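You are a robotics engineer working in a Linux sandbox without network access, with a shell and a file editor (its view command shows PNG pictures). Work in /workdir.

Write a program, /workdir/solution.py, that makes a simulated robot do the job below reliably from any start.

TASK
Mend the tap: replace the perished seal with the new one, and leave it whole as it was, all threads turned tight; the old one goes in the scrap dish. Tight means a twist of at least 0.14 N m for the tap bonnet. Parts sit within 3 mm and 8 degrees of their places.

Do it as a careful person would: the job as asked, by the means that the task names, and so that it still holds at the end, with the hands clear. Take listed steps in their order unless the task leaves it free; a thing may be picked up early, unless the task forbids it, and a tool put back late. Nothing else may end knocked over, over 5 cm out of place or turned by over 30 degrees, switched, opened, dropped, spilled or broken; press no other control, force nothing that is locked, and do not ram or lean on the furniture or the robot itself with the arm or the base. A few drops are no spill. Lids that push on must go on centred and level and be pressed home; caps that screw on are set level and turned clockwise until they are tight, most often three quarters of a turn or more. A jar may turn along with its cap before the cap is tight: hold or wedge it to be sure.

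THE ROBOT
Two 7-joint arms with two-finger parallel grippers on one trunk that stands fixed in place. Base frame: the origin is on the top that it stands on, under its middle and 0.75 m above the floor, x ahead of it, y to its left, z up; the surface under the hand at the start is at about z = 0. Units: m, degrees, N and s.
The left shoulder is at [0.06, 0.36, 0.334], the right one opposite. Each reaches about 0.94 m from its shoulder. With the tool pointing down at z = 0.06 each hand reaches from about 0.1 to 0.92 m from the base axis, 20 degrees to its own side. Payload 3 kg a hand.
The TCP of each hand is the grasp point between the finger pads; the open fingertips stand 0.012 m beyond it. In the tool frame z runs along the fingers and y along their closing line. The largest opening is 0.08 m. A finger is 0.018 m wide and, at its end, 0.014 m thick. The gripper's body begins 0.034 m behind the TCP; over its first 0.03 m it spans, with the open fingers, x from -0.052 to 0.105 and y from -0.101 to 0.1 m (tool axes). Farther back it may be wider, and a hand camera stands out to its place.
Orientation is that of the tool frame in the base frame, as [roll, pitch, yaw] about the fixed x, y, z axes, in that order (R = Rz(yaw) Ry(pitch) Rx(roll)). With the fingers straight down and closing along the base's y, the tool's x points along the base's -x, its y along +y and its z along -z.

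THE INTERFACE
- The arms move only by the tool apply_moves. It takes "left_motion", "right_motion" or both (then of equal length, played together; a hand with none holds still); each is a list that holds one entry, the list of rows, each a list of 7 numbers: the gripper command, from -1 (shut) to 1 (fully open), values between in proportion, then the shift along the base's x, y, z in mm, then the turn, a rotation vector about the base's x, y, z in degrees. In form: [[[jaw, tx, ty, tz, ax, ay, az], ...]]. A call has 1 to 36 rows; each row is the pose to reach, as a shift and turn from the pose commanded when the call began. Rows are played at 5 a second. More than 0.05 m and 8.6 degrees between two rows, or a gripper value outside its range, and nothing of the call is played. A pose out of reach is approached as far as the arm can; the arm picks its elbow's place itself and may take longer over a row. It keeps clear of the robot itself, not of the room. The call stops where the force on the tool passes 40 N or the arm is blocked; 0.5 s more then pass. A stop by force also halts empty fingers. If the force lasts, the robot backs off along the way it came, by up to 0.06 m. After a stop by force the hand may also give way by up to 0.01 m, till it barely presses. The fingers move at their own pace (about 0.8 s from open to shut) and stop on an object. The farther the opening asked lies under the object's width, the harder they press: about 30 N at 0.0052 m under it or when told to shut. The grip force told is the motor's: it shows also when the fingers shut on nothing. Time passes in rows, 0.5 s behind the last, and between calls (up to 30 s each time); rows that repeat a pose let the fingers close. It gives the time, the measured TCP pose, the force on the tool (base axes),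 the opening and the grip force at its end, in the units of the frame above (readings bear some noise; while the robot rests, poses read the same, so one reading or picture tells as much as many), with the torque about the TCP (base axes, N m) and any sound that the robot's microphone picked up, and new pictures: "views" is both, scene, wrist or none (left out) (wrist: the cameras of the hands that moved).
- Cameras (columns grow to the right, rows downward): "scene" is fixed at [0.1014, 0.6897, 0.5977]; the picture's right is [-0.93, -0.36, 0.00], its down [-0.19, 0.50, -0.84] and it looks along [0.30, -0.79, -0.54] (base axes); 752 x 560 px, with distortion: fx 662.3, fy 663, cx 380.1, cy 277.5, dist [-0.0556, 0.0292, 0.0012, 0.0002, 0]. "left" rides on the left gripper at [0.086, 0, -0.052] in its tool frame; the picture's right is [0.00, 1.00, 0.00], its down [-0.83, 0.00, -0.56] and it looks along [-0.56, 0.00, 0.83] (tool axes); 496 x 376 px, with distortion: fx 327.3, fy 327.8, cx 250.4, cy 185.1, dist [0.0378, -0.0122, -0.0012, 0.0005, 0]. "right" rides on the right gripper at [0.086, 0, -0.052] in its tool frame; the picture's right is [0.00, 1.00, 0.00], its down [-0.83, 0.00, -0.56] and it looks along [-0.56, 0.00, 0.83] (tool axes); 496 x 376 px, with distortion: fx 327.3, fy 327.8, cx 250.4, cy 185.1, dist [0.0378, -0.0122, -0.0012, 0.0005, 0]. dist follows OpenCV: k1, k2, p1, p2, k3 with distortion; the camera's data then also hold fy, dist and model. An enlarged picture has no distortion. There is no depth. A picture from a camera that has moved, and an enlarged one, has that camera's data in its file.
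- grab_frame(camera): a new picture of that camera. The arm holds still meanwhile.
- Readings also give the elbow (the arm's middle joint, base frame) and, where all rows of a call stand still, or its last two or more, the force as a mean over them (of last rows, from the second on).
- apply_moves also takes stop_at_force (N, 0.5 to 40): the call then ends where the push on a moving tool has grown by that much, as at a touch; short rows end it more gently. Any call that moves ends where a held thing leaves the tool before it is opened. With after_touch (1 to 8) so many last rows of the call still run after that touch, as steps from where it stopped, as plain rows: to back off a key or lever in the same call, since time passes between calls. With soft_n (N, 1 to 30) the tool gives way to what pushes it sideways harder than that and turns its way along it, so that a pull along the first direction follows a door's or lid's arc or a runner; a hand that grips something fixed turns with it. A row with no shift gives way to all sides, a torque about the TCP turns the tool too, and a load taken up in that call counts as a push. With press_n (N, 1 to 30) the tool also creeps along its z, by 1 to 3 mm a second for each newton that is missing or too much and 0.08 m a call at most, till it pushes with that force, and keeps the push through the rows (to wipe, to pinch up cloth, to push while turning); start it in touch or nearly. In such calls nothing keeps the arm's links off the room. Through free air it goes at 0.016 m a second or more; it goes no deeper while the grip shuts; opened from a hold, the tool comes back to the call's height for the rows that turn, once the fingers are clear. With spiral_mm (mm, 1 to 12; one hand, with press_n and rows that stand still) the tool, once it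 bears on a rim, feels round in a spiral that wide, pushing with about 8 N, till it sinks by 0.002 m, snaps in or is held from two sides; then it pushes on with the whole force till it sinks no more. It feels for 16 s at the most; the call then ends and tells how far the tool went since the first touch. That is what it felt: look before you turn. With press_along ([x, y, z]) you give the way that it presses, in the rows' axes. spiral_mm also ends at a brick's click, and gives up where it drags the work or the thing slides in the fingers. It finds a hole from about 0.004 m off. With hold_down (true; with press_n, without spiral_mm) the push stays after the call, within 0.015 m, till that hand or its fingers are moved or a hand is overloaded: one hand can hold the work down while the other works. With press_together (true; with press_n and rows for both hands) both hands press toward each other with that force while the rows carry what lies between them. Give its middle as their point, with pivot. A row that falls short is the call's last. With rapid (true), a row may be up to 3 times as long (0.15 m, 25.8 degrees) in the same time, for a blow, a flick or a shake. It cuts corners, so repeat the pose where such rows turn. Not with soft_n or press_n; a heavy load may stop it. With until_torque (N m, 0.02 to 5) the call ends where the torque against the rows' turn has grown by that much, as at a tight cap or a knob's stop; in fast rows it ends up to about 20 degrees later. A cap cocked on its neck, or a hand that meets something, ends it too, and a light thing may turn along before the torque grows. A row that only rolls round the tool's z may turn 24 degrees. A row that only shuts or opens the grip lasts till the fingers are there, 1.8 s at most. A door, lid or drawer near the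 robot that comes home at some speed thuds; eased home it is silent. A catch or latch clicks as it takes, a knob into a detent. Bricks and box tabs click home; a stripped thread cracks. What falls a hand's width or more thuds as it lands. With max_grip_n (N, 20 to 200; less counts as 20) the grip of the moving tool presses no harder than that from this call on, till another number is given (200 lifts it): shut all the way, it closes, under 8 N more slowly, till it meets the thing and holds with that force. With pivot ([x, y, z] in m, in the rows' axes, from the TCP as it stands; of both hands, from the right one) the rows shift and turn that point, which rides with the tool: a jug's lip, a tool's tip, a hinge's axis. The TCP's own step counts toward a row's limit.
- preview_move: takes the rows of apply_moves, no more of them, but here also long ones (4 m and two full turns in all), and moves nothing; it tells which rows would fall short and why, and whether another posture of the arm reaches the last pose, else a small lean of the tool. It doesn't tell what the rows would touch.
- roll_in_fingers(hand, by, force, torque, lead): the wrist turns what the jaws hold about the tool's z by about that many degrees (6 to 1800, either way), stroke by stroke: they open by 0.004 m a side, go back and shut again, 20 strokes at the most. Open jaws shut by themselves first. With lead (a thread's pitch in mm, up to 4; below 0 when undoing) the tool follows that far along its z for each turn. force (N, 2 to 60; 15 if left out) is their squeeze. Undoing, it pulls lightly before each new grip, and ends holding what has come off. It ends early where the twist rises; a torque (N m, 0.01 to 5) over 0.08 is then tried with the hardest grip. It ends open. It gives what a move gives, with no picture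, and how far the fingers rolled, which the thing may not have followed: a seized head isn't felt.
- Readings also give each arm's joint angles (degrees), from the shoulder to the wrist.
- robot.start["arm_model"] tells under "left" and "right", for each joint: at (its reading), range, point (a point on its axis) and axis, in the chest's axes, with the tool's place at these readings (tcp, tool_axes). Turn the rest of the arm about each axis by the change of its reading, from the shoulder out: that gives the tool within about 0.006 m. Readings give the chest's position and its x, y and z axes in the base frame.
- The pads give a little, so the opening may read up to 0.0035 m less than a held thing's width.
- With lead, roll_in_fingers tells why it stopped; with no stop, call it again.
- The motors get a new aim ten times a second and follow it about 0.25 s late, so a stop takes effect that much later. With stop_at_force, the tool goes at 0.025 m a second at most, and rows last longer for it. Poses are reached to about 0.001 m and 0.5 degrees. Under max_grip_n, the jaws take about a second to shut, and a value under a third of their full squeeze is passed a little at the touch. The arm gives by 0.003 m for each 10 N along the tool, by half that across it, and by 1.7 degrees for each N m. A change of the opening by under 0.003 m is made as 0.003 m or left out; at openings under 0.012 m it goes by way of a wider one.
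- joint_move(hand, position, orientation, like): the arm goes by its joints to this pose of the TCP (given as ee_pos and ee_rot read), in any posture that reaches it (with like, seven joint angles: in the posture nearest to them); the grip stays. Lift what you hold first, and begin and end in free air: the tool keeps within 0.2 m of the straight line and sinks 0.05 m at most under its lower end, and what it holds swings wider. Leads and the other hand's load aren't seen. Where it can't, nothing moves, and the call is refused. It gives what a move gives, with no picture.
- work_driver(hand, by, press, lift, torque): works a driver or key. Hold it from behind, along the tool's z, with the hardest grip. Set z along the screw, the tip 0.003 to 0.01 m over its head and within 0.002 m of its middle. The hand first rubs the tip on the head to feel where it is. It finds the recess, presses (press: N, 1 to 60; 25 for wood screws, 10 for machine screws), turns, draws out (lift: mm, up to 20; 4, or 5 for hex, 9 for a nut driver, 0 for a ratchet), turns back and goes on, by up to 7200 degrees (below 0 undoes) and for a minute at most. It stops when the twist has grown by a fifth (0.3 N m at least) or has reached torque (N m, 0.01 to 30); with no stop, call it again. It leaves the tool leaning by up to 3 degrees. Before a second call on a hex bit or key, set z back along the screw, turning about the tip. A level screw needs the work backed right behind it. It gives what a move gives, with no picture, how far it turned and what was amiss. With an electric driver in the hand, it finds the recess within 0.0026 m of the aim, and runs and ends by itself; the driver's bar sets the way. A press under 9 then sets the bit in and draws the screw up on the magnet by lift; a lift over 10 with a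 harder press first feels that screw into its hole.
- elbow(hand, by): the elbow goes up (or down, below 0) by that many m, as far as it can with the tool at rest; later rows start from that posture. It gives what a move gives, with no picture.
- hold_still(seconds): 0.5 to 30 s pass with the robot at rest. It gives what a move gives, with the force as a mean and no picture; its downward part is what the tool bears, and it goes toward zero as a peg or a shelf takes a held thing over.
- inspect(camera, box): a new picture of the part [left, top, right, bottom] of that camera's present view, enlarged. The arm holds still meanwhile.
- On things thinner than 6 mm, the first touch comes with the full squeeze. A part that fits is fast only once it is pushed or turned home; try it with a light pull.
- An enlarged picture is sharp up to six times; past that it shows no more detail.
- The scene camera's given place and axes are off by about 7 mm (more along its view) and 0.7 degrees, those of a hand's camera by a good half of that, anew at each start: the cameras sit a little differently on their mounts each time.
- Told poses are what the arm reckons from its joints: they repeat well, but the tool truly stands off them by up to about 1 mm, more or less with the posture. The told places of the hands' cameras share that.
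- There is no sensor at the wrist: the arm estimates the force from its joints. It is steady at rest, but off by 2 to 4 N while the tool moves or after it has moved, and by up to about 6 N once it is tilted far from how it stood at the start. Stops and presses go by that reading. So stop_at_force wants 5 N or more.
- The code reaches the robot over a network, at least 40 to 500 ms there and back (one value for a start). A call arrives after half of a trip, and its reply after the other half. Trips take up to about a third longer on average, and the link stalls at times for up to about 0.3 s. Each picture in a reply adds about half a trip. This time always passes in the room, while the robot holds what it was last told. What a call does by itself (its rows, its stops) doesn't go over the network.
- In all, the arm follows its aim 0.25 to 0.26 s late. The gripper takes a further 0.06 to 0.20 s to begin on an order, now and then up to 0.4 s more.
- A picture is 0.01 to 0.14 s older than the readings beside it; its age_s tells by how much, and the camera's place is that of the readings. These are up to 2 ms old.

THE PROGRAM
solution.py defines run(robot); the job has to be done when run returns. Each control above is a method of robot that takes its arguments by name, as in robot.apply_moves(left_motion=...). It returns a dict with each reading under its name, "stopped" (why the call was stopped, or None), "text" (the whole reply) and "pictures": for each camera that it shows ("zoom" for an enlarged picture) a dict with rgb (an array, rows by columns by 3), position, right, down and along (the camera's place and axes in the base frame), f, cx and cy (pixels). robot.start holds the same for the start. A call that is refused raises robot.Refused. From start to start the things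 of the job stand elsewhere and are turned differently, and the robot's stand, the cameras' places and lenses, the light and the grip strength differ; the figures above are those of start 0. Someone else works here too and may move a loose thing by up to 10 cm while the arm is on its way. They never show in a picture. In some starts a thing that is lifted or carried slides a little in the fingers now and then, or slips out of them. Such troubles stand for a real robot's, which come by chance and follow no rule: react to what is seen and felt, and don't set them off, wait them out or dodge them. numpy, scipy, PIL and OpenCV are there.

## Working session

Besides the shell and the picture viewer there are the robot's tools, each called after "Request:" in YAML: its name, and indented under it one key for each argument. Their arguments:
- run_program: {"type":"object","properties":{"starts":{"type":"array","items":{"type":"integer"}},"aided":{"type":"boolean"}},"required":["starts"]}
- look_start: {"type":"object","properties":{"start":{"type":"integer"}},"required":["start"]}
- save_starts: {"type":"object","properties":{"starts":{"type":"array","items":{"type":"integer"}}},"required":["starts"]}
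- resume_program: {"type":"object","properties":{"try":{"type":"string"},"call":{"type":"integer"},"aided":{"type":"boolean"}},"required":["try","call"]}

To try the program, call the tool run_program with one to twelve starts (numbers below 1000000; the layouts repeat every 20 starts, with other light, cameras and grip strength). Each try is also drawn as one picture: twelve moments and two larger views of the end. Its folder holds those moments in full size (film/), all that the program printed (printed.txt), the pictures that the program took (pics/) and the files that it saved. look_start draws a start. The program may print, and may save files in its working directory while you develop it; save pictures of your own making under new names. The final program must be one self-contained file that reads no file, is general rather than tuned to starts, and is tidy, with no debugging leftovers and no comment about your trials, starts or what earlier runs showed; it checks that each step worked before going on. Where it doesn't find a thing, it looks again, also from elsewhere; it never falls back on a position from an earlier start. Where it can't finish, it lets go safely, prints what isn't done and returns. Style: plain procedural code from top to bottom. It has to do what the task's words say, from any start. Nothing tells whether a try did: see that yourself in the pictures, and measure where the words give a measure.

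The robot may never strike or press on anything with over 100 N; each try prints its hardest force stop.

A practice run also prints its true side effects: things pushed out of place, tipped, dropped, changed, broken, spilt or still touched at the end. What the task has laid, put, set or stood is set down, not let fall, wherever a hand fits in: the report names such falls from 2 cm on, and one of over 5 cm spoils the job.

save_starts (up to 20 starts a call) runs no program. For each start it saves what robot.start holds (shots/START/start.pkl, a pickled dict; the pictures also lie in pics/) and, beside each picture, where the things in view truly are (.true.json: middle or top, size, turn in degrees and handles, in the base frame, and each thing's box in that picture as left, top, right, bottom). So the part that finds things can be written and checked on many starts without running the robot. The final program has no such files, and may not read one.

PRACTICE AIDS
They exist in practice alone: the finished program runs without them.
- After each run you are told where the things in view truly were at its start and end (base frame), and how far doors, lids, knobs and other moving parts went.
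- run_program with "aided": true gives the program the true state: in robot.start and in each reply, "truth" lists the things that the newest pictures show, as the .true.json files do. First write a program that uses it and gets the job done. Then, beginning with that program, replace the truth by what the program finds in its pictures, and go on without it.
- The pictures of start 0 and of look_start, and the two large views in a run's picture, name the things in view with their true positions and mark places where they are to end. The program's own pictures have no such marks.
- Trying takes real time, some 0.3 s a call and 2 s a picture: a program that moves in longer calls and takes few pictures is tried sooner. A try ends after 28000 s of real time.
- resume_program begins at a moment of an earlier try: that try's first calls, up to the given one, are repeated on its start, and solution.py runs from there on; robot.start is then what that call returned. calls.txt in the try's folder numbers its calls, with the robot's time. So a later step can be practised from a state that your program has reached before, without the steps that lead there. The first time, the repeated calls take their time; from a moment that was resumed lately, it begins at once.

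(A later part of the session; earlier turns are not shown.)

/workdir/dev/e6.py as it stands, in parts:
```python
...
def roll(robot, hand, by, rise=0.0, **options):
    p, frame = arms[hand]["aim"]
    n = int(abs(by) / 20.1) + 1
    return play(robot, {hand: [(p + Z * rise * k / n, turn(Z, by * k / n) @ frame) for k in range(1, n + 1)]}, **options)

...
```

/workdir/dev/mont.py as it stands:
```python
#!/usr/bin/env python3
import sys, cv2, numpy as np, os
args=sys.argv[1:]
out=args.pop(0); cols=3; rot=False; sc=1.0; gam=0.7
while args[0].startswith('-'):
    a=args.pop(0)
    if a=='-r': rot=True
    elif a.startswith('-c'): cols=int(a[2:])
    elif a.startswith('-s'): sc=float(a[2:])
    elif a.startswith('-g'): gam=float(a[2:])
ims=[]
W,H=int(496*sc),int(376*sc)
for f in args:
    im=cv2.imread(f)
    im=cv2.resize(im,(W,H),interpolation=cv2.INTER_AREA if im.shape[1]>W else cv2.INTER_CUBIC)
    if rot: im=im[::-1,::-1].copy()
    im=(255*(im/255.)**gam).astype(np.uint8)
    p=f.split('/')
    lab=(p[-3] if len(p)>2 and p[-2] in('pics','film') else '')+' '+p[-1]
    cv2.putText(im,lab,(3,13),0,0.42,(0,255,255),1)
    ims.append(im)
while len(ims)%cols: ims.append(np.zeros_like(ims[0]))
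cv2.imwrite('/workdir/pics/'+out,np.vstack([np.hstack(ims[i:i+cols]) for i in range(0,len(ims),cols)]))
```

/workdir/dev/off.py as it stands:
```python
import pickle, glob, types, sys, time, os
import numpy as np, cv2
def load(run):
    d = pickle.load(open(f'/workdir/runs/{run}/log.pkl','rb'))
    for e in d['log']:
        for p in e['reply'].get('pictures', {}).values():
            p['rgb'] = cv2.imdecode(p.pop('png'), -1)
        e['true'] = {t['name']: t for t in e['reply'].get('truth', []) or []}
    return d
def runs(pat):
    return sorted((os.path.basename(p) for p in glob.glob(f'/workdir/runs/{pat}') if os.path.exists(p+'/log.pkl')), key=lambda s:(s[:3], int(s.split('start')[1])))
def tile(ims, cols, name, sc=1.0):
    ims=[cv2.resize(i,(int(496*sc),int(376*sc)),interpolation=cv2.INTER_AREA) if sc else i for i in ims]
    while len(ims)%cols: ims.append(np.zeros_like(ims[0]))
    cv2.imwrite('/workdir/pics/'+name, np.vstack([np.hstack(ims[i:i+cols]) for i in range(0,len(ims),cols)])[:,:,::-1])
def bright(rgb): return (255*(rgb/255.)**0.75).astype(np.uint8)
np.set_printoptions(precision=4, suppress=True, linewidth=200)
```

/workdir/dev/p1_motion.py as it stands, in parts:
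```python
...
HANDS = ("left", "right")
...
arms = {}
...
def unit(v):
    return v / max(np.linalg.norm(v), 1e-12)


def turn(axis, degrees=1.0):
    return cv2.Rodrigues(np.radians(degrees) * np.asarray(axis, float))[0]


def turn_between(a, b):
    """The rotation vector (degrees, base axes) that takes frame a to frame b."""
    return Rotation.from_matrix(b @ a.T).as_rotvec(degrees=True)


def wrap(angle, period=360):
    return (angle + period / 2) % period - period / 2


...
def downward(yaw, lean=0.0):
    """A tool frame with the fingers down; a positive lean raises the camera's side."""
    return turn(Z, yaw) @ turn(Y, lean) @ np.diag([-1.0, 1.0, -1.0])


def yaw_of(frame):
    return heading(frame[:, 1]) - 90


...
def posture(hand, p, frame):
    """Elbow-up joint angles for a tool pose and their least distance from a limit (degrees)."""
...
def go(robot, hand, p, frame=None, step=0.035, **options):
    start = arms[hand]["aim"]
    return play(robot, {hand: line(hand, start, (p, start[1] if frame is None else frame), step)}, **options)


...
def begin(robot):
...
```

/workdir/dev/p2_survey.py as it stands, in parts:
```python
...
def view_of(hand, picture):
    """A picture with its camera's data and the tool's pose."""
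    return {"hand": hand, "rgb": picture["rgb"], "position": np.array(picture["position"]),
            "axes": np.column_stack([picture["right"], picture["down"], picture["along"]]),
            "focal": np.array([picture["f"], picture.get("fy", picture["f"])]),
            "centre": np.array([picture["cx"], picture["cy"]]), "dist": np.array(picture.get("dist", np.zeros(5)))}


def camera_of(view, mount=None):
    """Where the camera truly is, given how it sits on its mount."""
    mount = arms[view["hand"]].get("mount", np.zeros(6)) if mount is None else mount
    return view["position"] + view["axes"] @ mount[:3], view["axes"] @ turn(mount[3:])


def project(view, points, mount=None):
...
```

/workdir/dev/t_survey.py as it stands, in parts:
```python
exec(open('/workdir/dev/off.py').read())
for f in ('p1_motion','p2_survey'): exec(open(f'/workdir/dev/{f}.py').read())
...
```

View /workdir/pics/show.png

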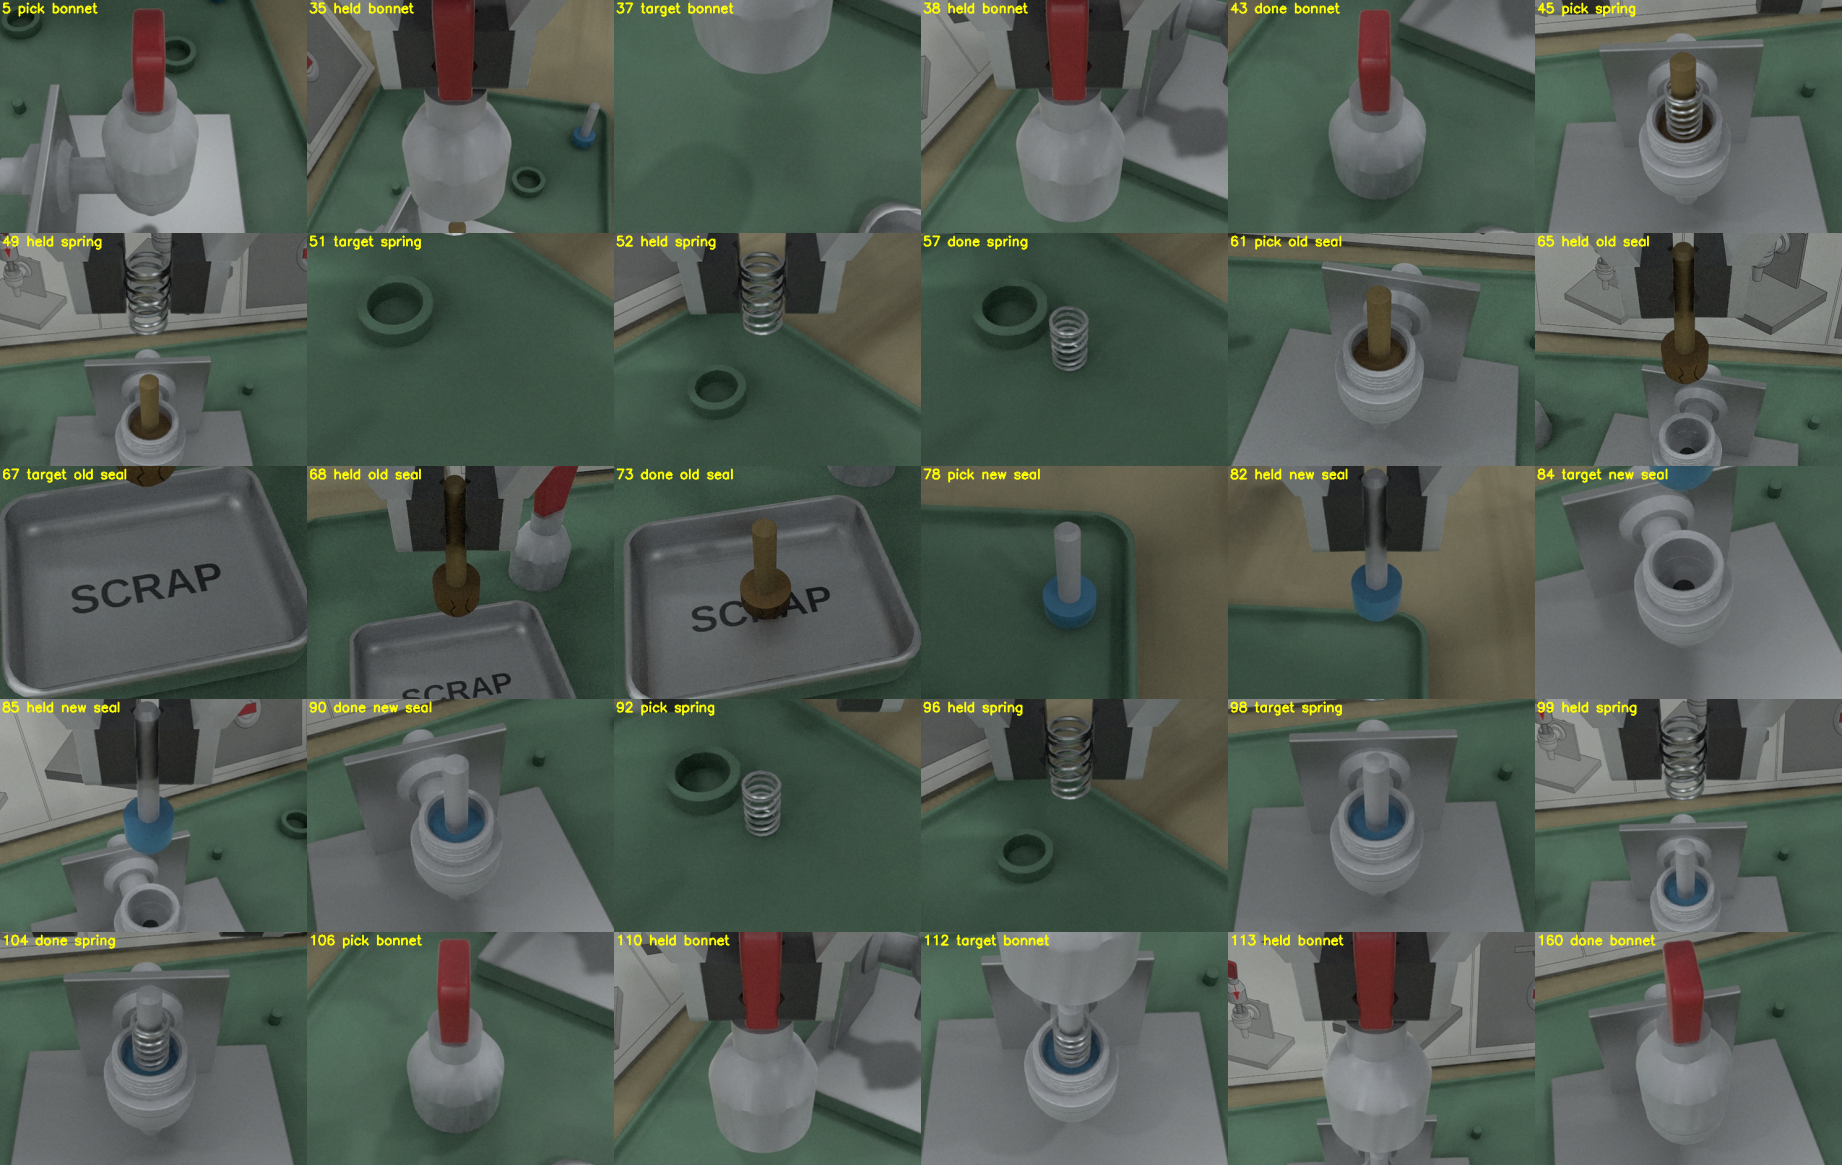

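```bash
cd /workdir && cat > dev/e7.py <<'EOF'

def run(robot):
    begin(robot)
    h = "right"
    arms[h]["jaw"] = -0.6
    go(robot, "left", np.array([0.45, 0.5, 0.4]), downward(0))
    P = np.array([0.42, -0.52, 0.0])
    for lean in (0, 15, 30, 40, 50, 60, 70, 80, 0, -15, -25, -35, -45, -55):
        yaw = 70 if lean > 0 else -25
        best = max(range(-180, 180, 15), key=lambda y: posture(h, P + 0.04 * Z, downward(y, lean))[1] - 0.1 * abs(wrap(y - yaw_of(arms[h]["frame"]))))
        f = downward(best, lean)
        r = go(robot, h, P + 0.09 * Z, f)
        r = go(robot, h, P + 0.0 * Z, f, step=0.003, stop_at_force=7, views="scene" if lean in (60, -45) else "none")
        print("L", lean, best, round(posture(h, P + 0.04 * Z, f)[1]), round(1000 * arms[h]["p"][2], 1), arms[h]["force"][2], bool(r["stopped"]), r["short"], end=" | ")
        go(robot, h, P + 0.09 * Z)
    print()
EOF
cat dev/p1_motion.py dev/p2_survey.py dev/e7.py dev/dbg.py > solution.py; python3 -c "
import json
for t in json.load(open([f for f in __import__('glob').glob('/workdir/shots/0/pics/*scene*.true.json')][0])): print(t)
" | cut -c1-260
```

```text
time_s
things
```

Request:
run_program:
  starts: [0]
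  aided: true

```text
start 0: the program ran to its end; ended at 138 s after 43 calls; force stops 2, the hardest at 40 N; side effects: none; picture: runs/009_start0/film.png
truly, at the start (base frame, m): tap stand middle [0.346, -0.018, 0.049], turned -97.0 degrees; new seal middle [0.262, -0.203, 0.028], turned -134.0 degrees; tap bonnet middle [0.339, -0.017, 0.117], turned -97.0 degrees; tap scrap top [0.306, 0.179, 0.009], turned -89.0 degrees; tap leaflet middle [0.598, -0.063, 0.133], turned -91.0 degrees; tap kit tray middle [0.354, 0.01, 0.007], turned -89.0 degrees; scrap dish middle [0.306, 0.179, 0.016], turned -89.0 degrees
truly, at the end (base frame, m): tap stand middle [0.346, -0.018, 0.049], turned -97.0 degrees; new seal middle [0.262, -0.203, 0.028], turned -134.0 degrees; tap bonnet middle [0.339, -0.017, 0.117], turned -97.0 degrees; tap scrap top [0.306, 0.179, 0.009], turned -89.0 degrees
 156, 49, 17, -114]
L -25 120 33 14.8 0.2 True False | #34 113s go r [0.42, -0.5207, 0.0898] [-180.0, 24.8, -60.3] F [-1.1, 1.1, 1.3] Tz -0.03 o 0.0158 0.1 j [-35, 13, 6, 142, 16, 48, -161]
L -35 120 40 14.9 2.9 True False | #37 123s go r [0.4198, -0.5199, 0.09] [179.8, 35.1, -60.3] F [-0.8, 0.6, -0.3] Tz 0.02 o 0.0158 0.0 j [-37, 17, 6, 135, 17, 60, -163]
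L -45 105 43 32.4 2.3 True False | #40 131s go r [0.4198, -0.5197, 0.0897] [-179.6, 44.9, -74.7] F [-0.1, 1.4, -0.5] Tz -0.08 o 0.0158 0.0 j [-42, 21, 6, 133, 28, 66, -160]
L -55 105 43 49.9 1.1 True False | #43 138s go r [0.4197, -0.5195, 0.0899] [180.0, 55.0, -74.9] F [0.5, 1.4, 0.5] Tz 0.03 o 0.0158 0.0 j [-44, 26, 6, 127, 28, 77, -162]
real s 104 cpu 1
```

```bash
cd /workdir && grep -o "^L [^|]*" runs/009_start0/trace.txt; grep '!' runs/009_start0/trace.txt | cut -c1-220; ls runs/009_start0/pics; python3 dev/mont.py m.png -c2 -s1.5 runs/009_start0/pics/0[1-9]*scene.png
```

```text
L 0 0 19 12.2 1.8 True False 
L 15 0 28 14.3 -0.4 True False 
L 30 0 38 15.2 2.2 True False 
L 40 -15 47 15.2 1.9 True False 
L 50 -15 55 15.0 2.4 True False 
L 60 -15 58 22.5 0.7 True False 
L 70 30 57 33.9 2.1 True False 
L 80 45 54 43.5 3.6 True False 
L 0 45 19 12.2 1.5 True False 
L -15 45 23 14.0 1.3 True False 
L -25 120 33 14.8 0.2 True False 
L -35 120 40 14.9 2.9 True False 
L -45 105 43 32.4 2.3 True False 
L -55 105 43 49.9 1.1 True False 
   ! ["stopped in row 36 (right hand): the force on the tool changed by as much as was asked; the commanded pose now lies on the row's line, as far along as the tool got"]
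   ! ['stops so far: 1, the hardest at 40 N', 'stopped in row 33 (right hand): the force on the tool passed its limit at 40 N (the readings are from after the stop); the commanded pose is now the measured one']
   ! ['stops so far: 1, the hardest at 40 N']
   ! ['stops so far: 1, the hardest at 40 N']
   ! ['stops so far: 1, the hardest at 40 N', "stopped in row 33 (right hand): the force on the tool changed by as much as was asked; the commanded pose now lies on the row's line, as far along as the tool got"]
   ! ['stops so far: 1, the hardest at 40 N']
   ! ['stops so far: 1, the hardest at 40 N']
   ! ['stops so far: 1, the hardest at 40 N', "stopped in row 34 (right hand): the force on the tool changed by as much as was asked; the commanded pose now lies on the row's line, as far along as the tool got"]
   ! ['stops so far: 1, the hardest at 40 N']
   ! ['stops so far: 1, the hardest at 40 N']
   ! ['stops so far: 1, the hardest at 40 N', "stopped in row 34 (right hand): the force on the tool changed by as much as was asked; the commanded pose now lies on the row's line, as far along as the tool got"]
   ! ['stops so far: 1, the hardest at 40 N']
   ! ['stops so far: 1, the hardest at 40 N']
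   ! ['stops so far: 1, the hardest at 40 N', "stopped in row 30 (right hand): the force on the tool changed by as much as was asked; the commanded pose now lies on the row's line, as far along as the tool got"]
   ! ['stops so far: 1, the hardest at 40 N']
   ! ['stops so far: 1, the hardest at 40 N']
   ! ['stops so far: 1, the hardest at 40 N', "stopped in row 26 (right hand): the force on the tool changed by as much as was asked; the commanded pose now lies on the row's line, as far along as the tool got"]
   ! ['stops so far: 1, the hardest at 40 N']
   ! ['stops so far: 1, the hardest at 40 N']
   ! ['stops so far: 1, the hardest at 40 N', "stopped in row 22 (right hand): the force on the tool changed by as much as was asked; the commanded pose now lies on the row's line, as far along as the tool got"]
   ! ['stops so far: 1, the hardest at 40 N']
   ! ['stops so far: 1, the hardest at 40 N']
   ! ['stops so far: 1, the hardest at 40 N', "stopped in row 36 (right hand): the force on the tool changed by as much as was asked; the commanded pose now lies on the row's line, as far along as the tool got"]
   ! ['stops so far: 1, the hardest at 40 N']
   ! ['stops so far: 1, the hardest at 40 N']
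   ! ['stops so far: 1, the hardest at 40 N', "stopped in row 35 (right hand): the force on the tool changed by as much as was asked; the commanded pose now lies on the row's line, as far along as the tool got"]
   ! ['stops so far: 1, the hardest at 40 N']
   ! ['stops so far: 1, the hardest at 40 N']
   ! ['stops so far: 2, the hardest at 40 N', 'stopped in row 33 (right hand): the force on the tool passed its limit at 40 N (the readings are from after the stop); the commanded pose is now the measured one']
   ! ['stops so far: 2, the hardest at 40 N']
   ! ['stops so far: 2, the hardest at 40 N']
   ! ['stops so far: 2, the hardest at 40 N', "stopped in row 34 (right hand): the force on the tool changed by as much as was asked; the commanded pose now lies on the row's line, as far along as the tool got"]
   ! ['stops so far: 2, the hardest at 40 N']
   ! ['stops so far: 2, the hardest at 40 N']
   ! ['stops so far: 2, the hardest at 40 N', "stopped in row 27 (right hand): the force on the tool changed by as much as was asked; the commanded pose now lies on the row's line, as far along as the tool got"]
   ! ['stops so far: 2, the hardest at 40 N']
   ! ['stops so far: 2, the hardest at 40 N']
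   ! ['stops so far: 2, the hardest at 40 N', "stopped in row 20 (right hand): the force on the tool changed by as much as was asked; the commanded pose now lies on the row's line, as far along as the tool got"]
   ! ['stops so far: 2, the hardest at 40 N']
000_left.json
000_left.png
000_right.json
000_right.png
000_scene.json
000_scene.png
024_scene.json
024_scene.png
051_scene.json
051_scene.png
```

View /workdir/pics/m.png

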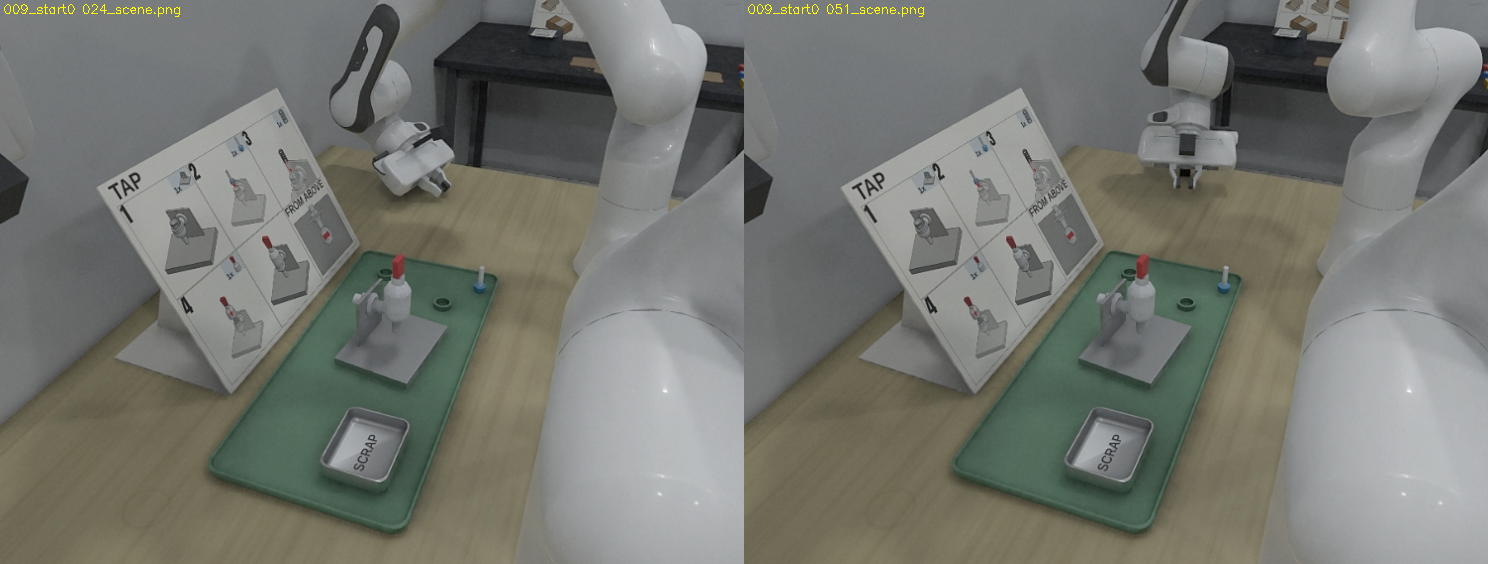

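```bash
cd /workdir && cat > dev/t2.py <<'EOF'
import sys; sys.path.insert(0,'dev')
from off import *
ims=[]
for r in ['008_start0','008_start13']:
    d=load(r)
    e=d['log'][1]
    im=bright(e['reply']['pictures']['left']['rgb'])[::-1,::-1][:130]
    ims.append(cv2.resize(im,None,fx=3,fy=3,interpolation=cv2.INTER_CUBIC))
d=load('008_start13')
z=[bright(e['reply']['pictures']['zoom']['rgb'])[::-1,::-1][:370,:496] for e in d['log'] if e.get('tag','') in('held bonnet','held new seal','held spring')]
ims.append(np.hstack([z[0],z[2],z[4]]))
cv2.imwrite('pics/m.png',np.vstack(ims)[:,:,::-1])
EOF
python3 dev/t2.py
```

```text
(no output)
```

View /workdir/pics/m.png

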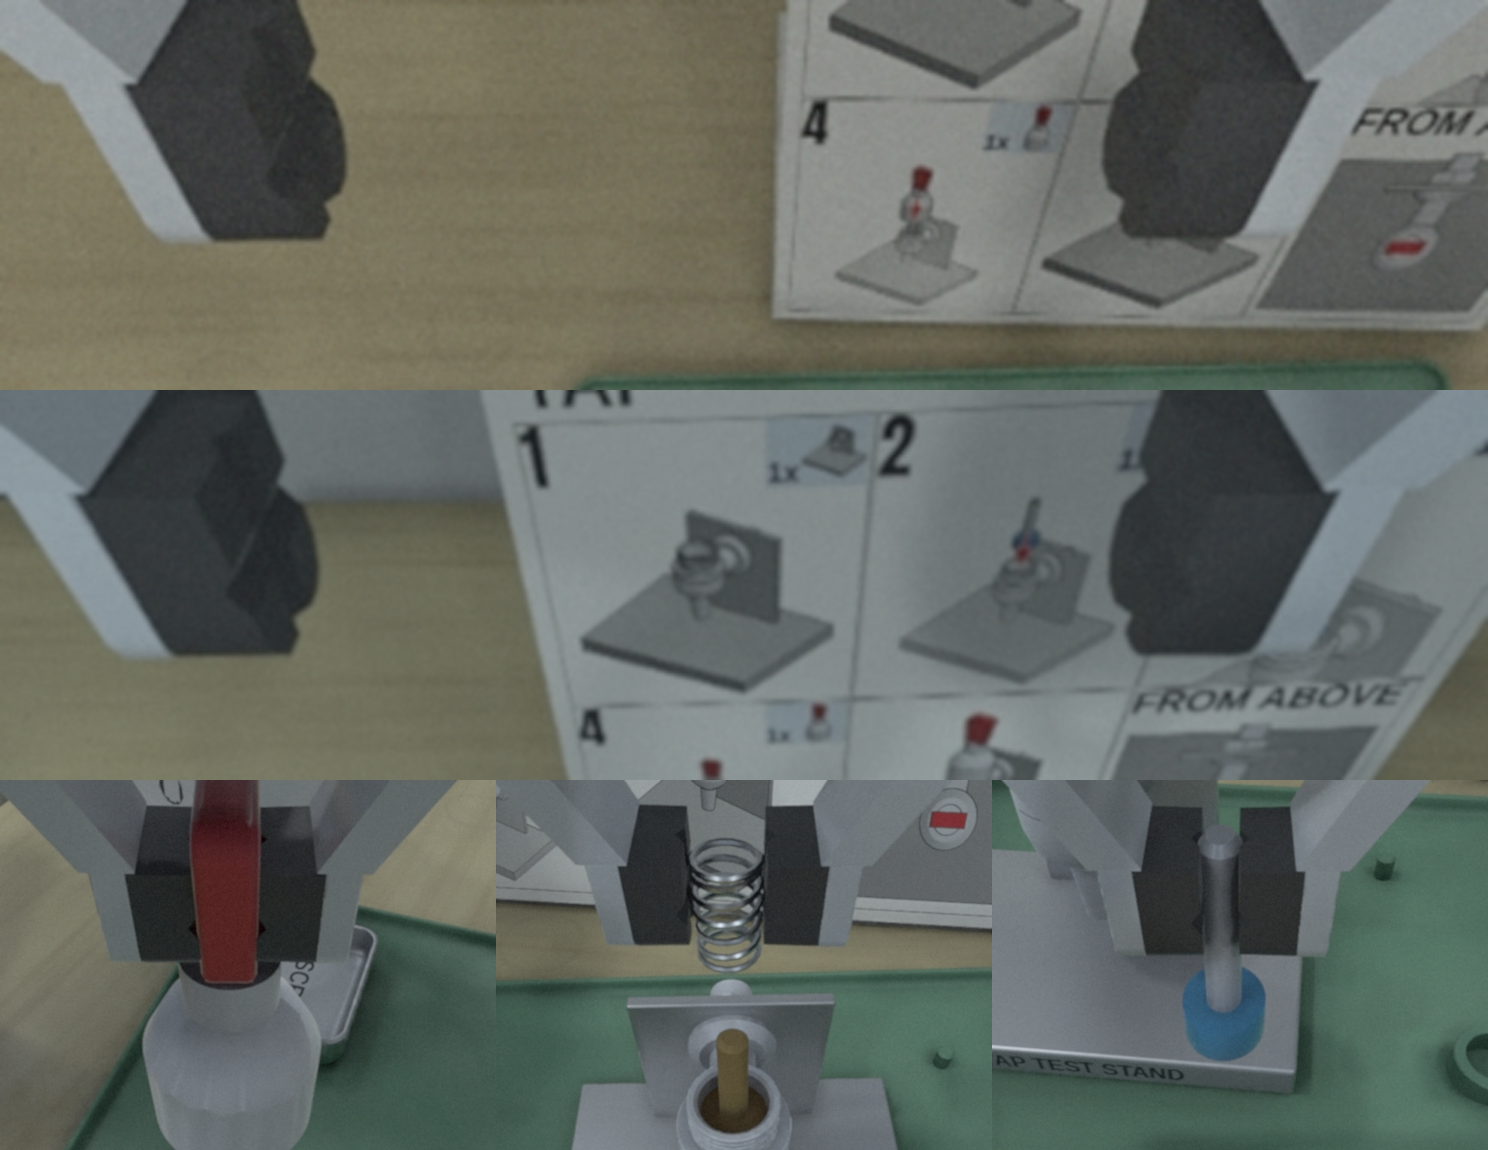

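```bash
cd /workdir && cat > dev/t2.py <<'EOF'
import sys; sys.path.insert(0,'dev')
from off import *
ims=[]
for r in ['008_start0','008_start13','008_start7']:
    d=load(r)
    for tag,k,c in (('done spring',0,(248,187)),('held spring',1,(240,130))):
        e=[e for e in d['log'] if e.get('tag')==tag][k]
        im=bright(e['reply']['pictures']['zoom']['rgb'])[::-1,::-1]
        ims.append(cv2.resize(im[c[1]-80:c[1]+80,c[0]-65:c[0]+65],None,fx=2.3,fy=2.3,interpolation=cv2.INTER_CUBIC))
top=np.hstack(ims)
w=[]
for r in ['007_start5','008_start6','008_start3']:
    d=load(r)
    e=d['log'][-1]
    h=[k for k in e['reply']['pictures'] if k!='scene'][0]
    w.append(bright(e['reply']['pictures'][h]['rgb'])[::-1,::-1])
w=np.hstack(w); w=cv2.resize(w,(top.shape[1],int(376*top.shape[1]/w.shape[1])),interpolation=cv2.INTER_CUBIC)
cv2.imwrite('pics/m.png',np.vstack([top,w])[:,:,::-1])
for t in load('008_start0')['log'][48]['true'].values(): print(t)
EOF
python3 dev/t2.py | cut -c1-250
```

```text
{'name': 'tap stand', 'centre': [0.346, -0.018, 0.049], 'size': [0.14, 0.115, 0.088], 'yaw': -97.0, 'tilt': 0, 'foot_top_z': [0.005, 0.093]}
{'name': 'new seal', 'centre': [0.262, -0.203, 0.028], 'size': [0.02, 0.02, 0.046], 'yaw': -134.0, 'tilt': 0, 'foot_top_z': [0.005, 0.051]}
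{'name': 'tap spring', 'centre': [0.338, -0.017, 0.159], 'size': [0.014, 0.014, 0.022], 'yaw': -97.0, 'tilt': 1, 'foot_top_z': [0.147, 0.17]}
{'name': 'tap bonnet', 'centre': [0.388, 0.112, 0.041], 'size': [0.036, 0.036, 0.072], 'yaw': -67.0, 'tilt': 0, 'foot_top_z': [0.005, 0.077]}
{'name': 'perished seal', 'centre': [0.339, -0.017, 0.098], 'size': [0.02, 0.02, 0.046], 'yaw': -97.0, 'tilt': 0, 'foot_top_z': [0.075, 0.121]}
{'name': 'tap scrap', 'top': [0.306, 0.179, 0.009], 'size': [0.094, 0.074], 'yaw': -89.0}
{'name': 'tap kit tray', 'centre': [0.354, 0.01, 0.007], 'size': [0.52, 0.24, 0.015], 'yaw': -89.0, 'tilt': 0, 'foot_top_z': [0.0, 0.015]}
{'name': 'scrap dish', 'centre': [0.306, 0.179, 0.016], 'size': [0.1, 0.08, 0.022], 'yaw': -89.0, 'tilt': 0, 'foot_top_z': [0.005, 0.027]}
{'name': 'tap leaflet', 'centre': [0.598, -0.063, 0.133], 'size': [0.42, 0.193, 0.265], 'yaw': -91.0, 'tilt': 0, 'foot_top_z': [0.0, 0.265]}
```

View /workdir/pics/m.png

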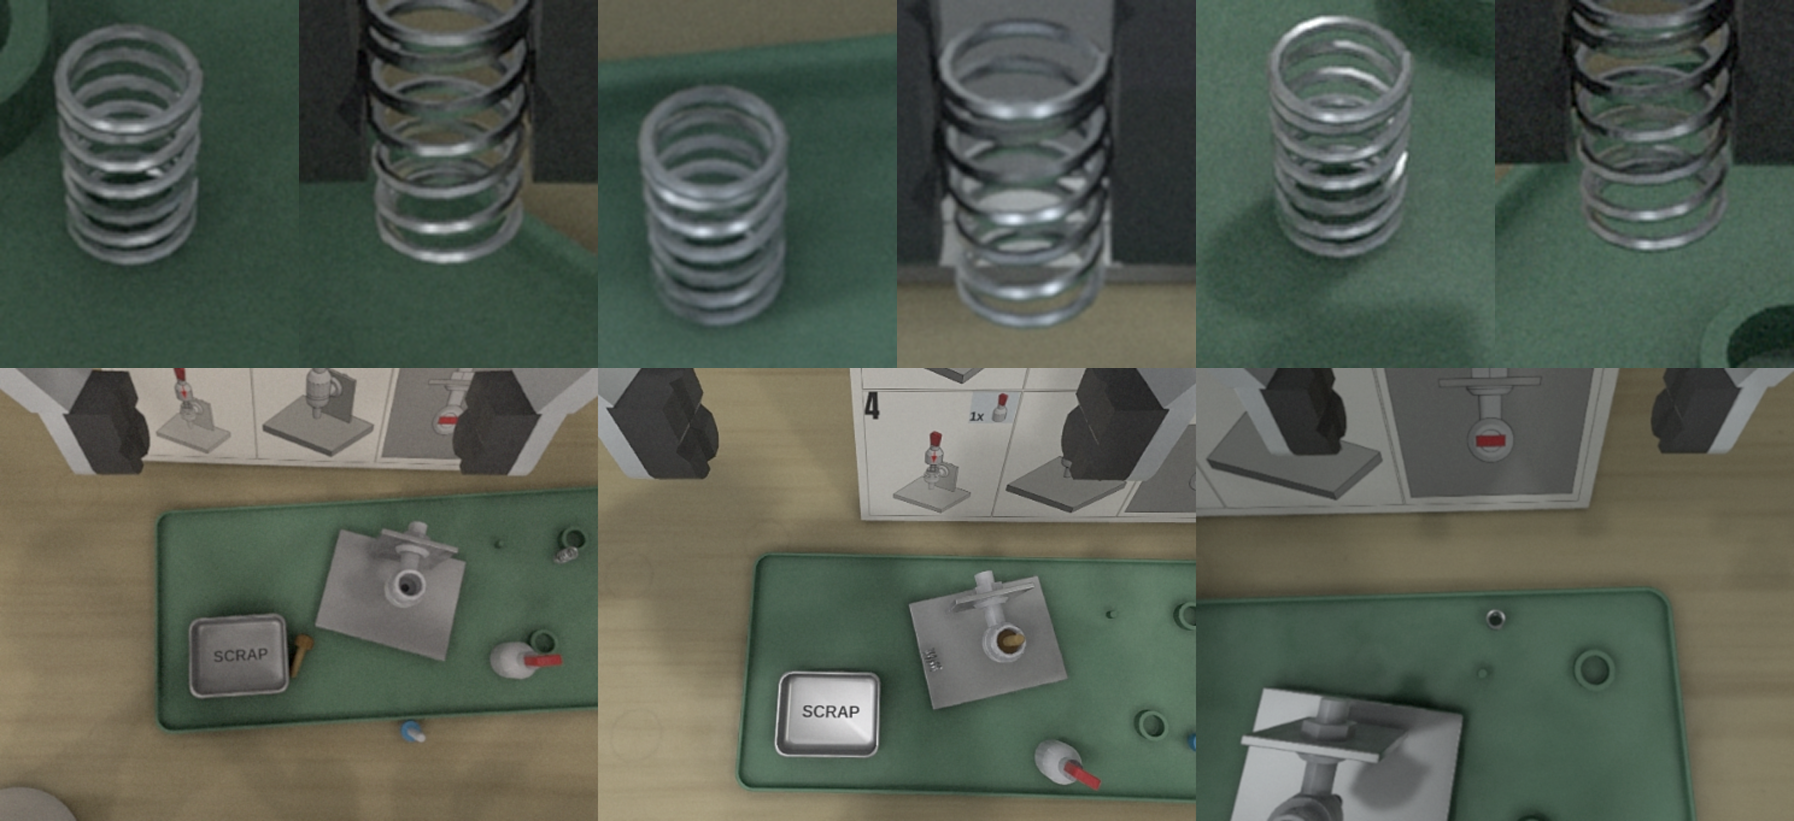

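```bash
cd /workdir && cat > dev/p3_fit.py <<'EOF'


# ---------------------------------------------------------------- fitting shapes to edges

def strokes(starts, ends, spacing=0.0015):
    """Points along straight edges, each with the edge's direction."""
    rows = [np.zeros((0, 6))]
    for a, b in zip(starts, ends):
        count = int(np.linalg.norm(b - a) / spacing + 0.7)
        shares = (np.arange(count)[:, None] + 0.5) / max(count, 1)
        rows.append(np.hstack([a + shares * (b - a), np.tile(unit(b - a), (count, 1))]))
    return np.vstack(rows)


def lathe(profile, block=None):
    """A turned shape from its (radius, height) profile in mm, perhaps with a convex block's corners."""
    section = np.zeros((480, 160), np.uint8)
    cv2.fillPoly(section, [np.round(5 * np.array(profile) + (0, 100)).astype(np.int32)], 1)
    return {"profile": np.array(profile) / 1000, "section": cv2.erode(section, np.ones((3, 3), np.uint8)), "block": block}


def outline(shape, eye):
    """The shape's edges that an eye sees, as rows of point and direction, all in the shape's frame."""
    if "edges" in shape:
        return shape["edges"]
    rows, bearing = [], np.arctan2(eye[1], eye[0])
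    for (r0, s0), (r1, s1) in zip(shape["profile"], shape["profile"][1:]):
        a = bearing + np.linspace(0, 2 * np.pi, int(r0 / 0.00024), endpoint=False)
        rows.append(np.column_stack([r0 * np.cos(a), r0 * np.sin(a), s0 + 0 * a, -np.sin(a), np.cos(a), 0 * a]))
        grazing = (r0 + (r1 - r0) / (s1 - s0) * (eye[2] - s0)) / np.hypot(*eye[:2]) if s1 > s0 else 1
        if abs(grazing) < 1:
            ways = [np.array([np.cos(a), np.sin(a), 0]) for a in bearing + np.arccos(grazing) * np.array([-1, 1])]
            rows.append(strokes([r0 * way + s0 * Z for way in ways], [r1 * way + s1 * Z for way in ways]))
    rows = np.vstack(rows)
    if shape["block"] is not None:
        across = np.linalg.svd(eye[None])[2][1:]
        flat, others = (((p - eye) @ across.T / ((p - eye) @ eye)[:, None]).astype(np.float32) for p in (shape["block"], rows[:, :3]))
        rim = cv2.convexHull(flat, returnPoints=False).ravel()
        covered = np.array([cv2.pointPolygonTest(flat[rim], q.tolist(), False) > 0 for q in others])
        rows = np.vstack([rows[~covered], strokes(shape["block"][rim], shape["block"][np.roll(rim, 1)], 0.001)])
    rays = rows[:, None, :3] + np.geomspace(0.0006, 0.06, 26)[:, None] * ((eye - rows[:, :3]) / np.linalg.norm(eye))[:, None]
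    heights = np.clip(np.round(5000 * rays[..., 2] + 100), 0, 479).astype(int)
    radii = np.clip(np.round(5000 * np.hypot(rays[..., 0], rays[..., 1])), 0, 159).astype(int)
    return rows[~shape["section"][heights, radii].any(1)]


def trace(view, shape, p, frame):
    """The shape's outline in a view: its points, their normals in the picture and the pixels to a metre."""
    position, axes = camera_of(view)
    rows = outline(shape, (position - p) @ frame)
    points = p + rows[:, :3] @ frame.T
    along = project(view, points + 1e-4 * rows[:, 3:] @ frame.T) - project(view, points)
    normals = along[:, ::-1] * (1, -1) / (np.linalg.norm(along, axis=1, keepdims=True) + 1e-9)
    return points, normals, view["focal"][0] / max((points.mean(0) - position) @ axes[:, 2], 0.02)


def contrast(view, pixels, ways, blur):
    """How much the colour changes across these pixels along these ways."""
    if blur not in view:
        view[blur] = np.log(cv2.GaussianBlur(view["rgb"].astype(np.float32), (0, 0), blur) + 60)
    ahead, behind = (cv2.remap(view[blur], (pixels + sign * blur * ways).astype(np.float32), None, cv2.INTER_LINEAR,
                               borderValue=(np.nan,) * 3) for sign in (1, -1))
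    return np.nan_to_num(np.linalg.norm(ahead - behind, axis=-1))


def best_match(view, shape, poses, shifts):
    """Of these poses, each with all these shifts, the one whose outline lies best on edges, after its score."""
    best = (-np.inf,)
    for p, frame in poses:
        points, normals, scale = trace(view, shape, p, frame)
        pixels = project(view, points + shifts[:, None])
        blur = float(np.clip(round(0.0008 * scale) / 2, 1, 3))
        edge = np.maximum(contrast(view, pixels, normals, blur) - contrast(view, pixels, normals[:, ::-1] * (1, -1), blur), 0)
        scores = (edge / (edge + 0.08)).mean(1)
        if scores.max() > best[0]:
            best = scores.max(), p + shifts[scores.argmax()], frame
    return best


def fit(sights, p, frame, slack, first=None):
    """Settle a pose on the edges in some (view, shape) pairs; slack is how far it may shift (m) and turn (degrees)
    in its own axes. Returns the pose and the share of the outline that found an edge."""
    def posed(change):
        return p + frame @ change[:3], frame @ turn(change[3:])

    slack = np.array(slack)
    change = np.r_[np.zeros(3) if first is None else (first - p) @ frame, np.zeros(3)]
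    for reach in (0.0012, 0.001, 0.0008, 0.0006, 0.0005, 0.0004, 0.0004):
        slopes, gaps, weights = [], [], []
        for view, shape in sights:
            points, normals, scale = trace(view, shape, *posed(change))
            pixels = project(view, points)
            width = max(reach * scale, 1.0)
            steps = np.linspace(-2.5 * width, 2.5 * width, 41)
            edge = contrast(view, pixels + steps[:, None, None] * normals, normals, 1.2)
            peaks = edge[1:-1] * (edge[1:-1] >= edge[:-2]) * (edge[1:-1] > edge[2:])
            nearest = (peaks * np.exp(-0.5 * (steps[1:-1, None] / width) ** 2)).argmax(0)
            gap, strength = steps[1:-1][nearest], peaks[nearest, np.arange(len(points))]
            local = (points - posed(change)[0]) @ posed(change)[1]
            nudged = [posed(change + 0.01 * nudge) for nudge in np.diag(slack)]
            slopes.append(np.array([((project(view, q + local @ f.T) - pixels) * normals).sum(1) for q, f in nudged]).T * 100 / scale)
            gaps.append(gap / scale)
            weights.append(strength ** 2 / (strength ** 2 + 0.06 ** 2) / (1 + (1.5 * gap / width) ** 4))
        slopes, gaps, weights = np.vstack(slopes), np.concatenate(gaps), np.concatenate(weights)
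        pull = slopes.T * weights / 0.0005 ** 2
        change = change + slack * np.linalg.solve(pull @ slopes + np.eye(6), pull @ gaps - change / slack)
    return (*posed(change), weights.mean())


def finger_edges(opening, half=0.0088, back=-0.0055, tip=0.012, thick=0.0095):
    """Where the dark pads meet the fingers, in the tool frame."""
    starts, ends = [], []
    for side in (1, -1):
        inner, outer = side * (opening / 2 + 0.003), side * (opening / 2 + thick)
        starts += [(half, outer, back + 0.001), (half - 0.001, outer, back), (half, inner, tip)]
        ends += [(half, outer, tip - 0.001), (0.001 - half, outer, back), (half, outer - side * 0.001, tip)]
    return {"edges": strokes(np.array(starts), np.array(ends), 0.0005)}


def lattice(xs, ys, zs):
    return np.stack(np.meshgrid(xs, ys, zs), -1).reshape(-1, 3)
EOF
cat > dev/lib.py <<'EOF'
import sys, glob; sys.path.insert(0,'/workdir/dev')
from off import *
for f in sorted(glob.glob('/workdir/dev/p[1-9]_*.py')):
    exec(compile(open(f).read(), f, 'exec'), globals())
class R0: pass
def setup(d):
    r=R0(); r.start=d['start']; begin(r)
def tool_of(view):
    frame = view['axes'] @ CAM_AXES_T
    return view['position'] - frame @ np.array([0.086,0,-0.052]), frame
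def draw(view, items, flip=True, sc=1.0, label=None):
    im=bright(view['rgb']); im=cv2.resize(im,None,fx=sc,fy=sc,interpolation=cv2.INTER_CUBIC)
    for shape,p,frame,col in items:
        for q in project(view, trace(view,shape,p,frame)[0]):
            cv2.circle(im,tuple(np.clip(np.round(((q+.5)*sc-.5)*16),-1e6,1e6).astype(int).tolist()),12,col,-1,cv2.LINE_AA,4)
    im = im[::-1,::-1].copy() if flip else im
    if label: cv2.putText(im,label,(3,int(22*sc)),0,0.7*sc,(255,255,0),2)
    return im
def pose_of(reply,h):
    return np.array(reply[h+'_ee_pos']), Rotation.from_euler('xyz',reply[h+'_ee_rot'],degrees=True).as_matrix()
EOF
cat > dev/t3.py <<'EOF'
from lib import *
d=load('006_start2'); setup(d)
for e in d['log'][:8]:
    print(e['n'], e['name'], {c:{k:v for k,v in p.items() if k!='rgb'} for c,p in e['reply'].get('pictures',{}).items()} if e['n'] in (4,5) else list(e['reply'].get('pictures',{})))
A=[];P=[]
for r in runs('006*'):
    d=load(r)
    for e in d['log']:
        for h in HANDS:
            if h in e['reply'].get('pictures',{}) and 'time' in e['reply'] and h+'_ee_pos' in e['reply']:
                v=view_of(h,e['reply']['pictures'][h]); p,f=pose_of(e['reply'],h)
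                A.append(f.T@v['axes']); P.append((v['position']-p)@f)
print(np.mean(A,0),np.std(A,0).max(),np.mean(P,0)*1000,np.std(P,0)*1000)
EOF
cd dev && python3 t3.py
```

```text
1 apply_moves []
2 apply_moves ['right', 'left']
3 apply_moves []
4 apply_moves {'left': {'position': array([0.1614, 0.0122, 0.3118]), 'right': array([ 0.3278,  0.9448, -0.0011]), 'down': array([ 0.7789, -0.2696,  0.5663]), 'along': array([ 0.5347, -0.1864, -0.8243]), 'f': 327.3, 'cx': 250.4, 'cy': 185.1, 'fy': 327.8, 'dist': array([ 0.0378, -0.0122, -0.0012,  0.0005,  0.    ]), 'model': 'radial', 'age_s': 0.051}}
5 inspect {'zoom': {'position': array([0.1615, 0.0124, 0.3119]), 'right': array([ 0.3273,  0.945 , -0.0027]), 'down': array([ 0.7793, -0.2683,  0.5662]), 'along': array([ 0.5343, -0.1874, -0.8243]), 'f': 951.6, 'cx': 247.7, 'cy': 350.8, 'age_s': 0.041}}
6 apply_moves ['left']
7 inspect ['zoom']
8 apply_moves ['left']
[[-0.     -0.8269 -0.5623]
 [ 1.     -0.     -0.    ]
 [ 0.     -0.5623  0.8269]] 0.0012924788446289192 [ 86.5262   0.0221 -52.8814] [0.7378 0.6793 0.7316]
```

```bash
cd /workdir/dev && cat > t3.py <<'EOF'
from lib import *
ims=[]
for r in runs('006*')[:6]:
    d=load(r); setup(d)
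    for h in HANDS:
        A=[];P=[];C=[]
        for e in d['log']:
            if h in e['reply'].get('pictures',{}) and h+'_ee_pos' in e['reply']:
                v=view_of(h,e['reply']['pictures'][h]); p,f=pose_of(e['reply'],h)
                A.append(f.T@v['axes']); P.append((v['position']-p)@f)
                sh=finger_edges(e['reply'][h+'_opening'])
                g=np.arange(-8,8.1,1)/1000
                t=time.time()
                s,q,_=best_match(v,sh,[(p,f)],lattice(g,g,g))
                q,f2,sup=fit([(v,sh)],p,f,[.004]*3+[.3]*3,q)
                C.append(np.r_[1000*(q-p)@f, turn_between(f,f2)@f, s, sup, time.time()-t])
        ims.append(draw(v,[(sh,q,f2,(255,0,0))],sc=3)[:330])
        print(r,h,(np.mean(P,0)*1000).round(1),(np.std(P,0)*1000).round(2),np.std(A,0).max().round(4),np.mean(C,0).round(2),np.std(C,0)[:6].round(2))
cv2.imwrite('../pics/m.png',np.vstack(ims[::4])[:,:,::-1])
EOF
python3 t3.py
```

```text
006_start2 left [ 86.4   0.2 -52.3] [0.3  0.37 0.13] 0.002 [-3.97  2.79  3.56 -0.19  0.02  0.1   0.69  0.77  0.16] [0.34 0.4  0.13 0.06 0.01 0.04]
006_start2 right [ 87.   -0.4 -53.7] [0.62 1.38 0.12] 0.0026 [ 3.48 -1.83  2.51  0.03 -0.03  0.05  0.67  0.76  0.15] [0.68 1.55 0.21 0.09 0.03 0.04]
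006_start3 left [ 86.3   0.1 -52.3] [0.35 0.14 0.04] 0.0007 [-0.31  0.96  2.31 -0.25 -0.03  0.1   0.7   0.78  0.12] [0.37 0.12 0.07 0.02 0.02 0.02]
006_start3 right [ 86.8  -0.1 -53.1] [0.56 0.63 0.09] 0.0004 [-3.51 -1.95 -2.79  0.18  0.   -0.09  0.53  0.59  0.12] [0.56 0.62 0.07 0.03 0.01 0.02]
006_start4 left [ 86.5  -0.2 -52.2] [0.49 0.31 0.05] 0.001 [ 2.5   3.09 -3.04 -0.16  0.03  0.07  0.62  0.71  0.25] [0.51 0.2  0.05 0.05 0.   0.04]
006_start4 right [ 86.5   0.4 -53.3] [0.89 0.69 0.22] 0.0006 [ 0.93 -1.48  1.88 -0.03 -0.03  0.05  0.7   0.79  0.13] [0.91 0.71 0.27 0.04 0.02 0.04]
006_start6 left [ 86.4   0.2 -52.2] [0.21 0.23 0.15] 0.0007 [ 3.52 -4.68  0.51 -0.02  0.05  0.03  0.67  0.77  0.17] [0.18 0.22 0.13 0.03 0.01 0.02]
006_start6 right [ 86.9  -0.2 -53.9] [0.65 1.01 0.1 ] 0.0008 [ 0.58  1.24 -1.74 -0.01  0.03  0.03  0.51  0.59  0.15] [2.32 7.16 1.23 0.25 0.03 0.13]
006_start10 left [ 86.2  -0.1 -52.3] [0.35 0.54 0.12] 0.0014 [ 4.44  1.79 -2.77 -0.11  0.01  0.02  0.66  0.77  0.12] [0.28 0.5  0.18 0.06 0.   0.04]
006_start10 right [ 86.7   0.4 -53.6] [1.27 0.67 0.37] 0.0012 [ 0.63  3.23 -3.42  0.09  0.03 -0.05  0.6   0.71  0.19] [1.2  0.7  0.36 0.02 0.01 0.01]
006_start11 left [ 86.5   0.  -52.1] [0.22 0.27 0.23] 0.0004 [-4.54 -1.1   4.78  0.18 -0.02 -0.08  0.68  0.78  0.12] [0.21 0.3  0.22 0.05 0.02 0.02]
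006_start11 right [ 86.4  -0.3 -53.4] [0.7  0.48 0.08] 0.0006 [-2.35 -2.67  1.8   0.18 -0.01 -0.06  0.69  0.76  0.13] [0.72 0.47 0.09 0.01 0.   0.02]
```

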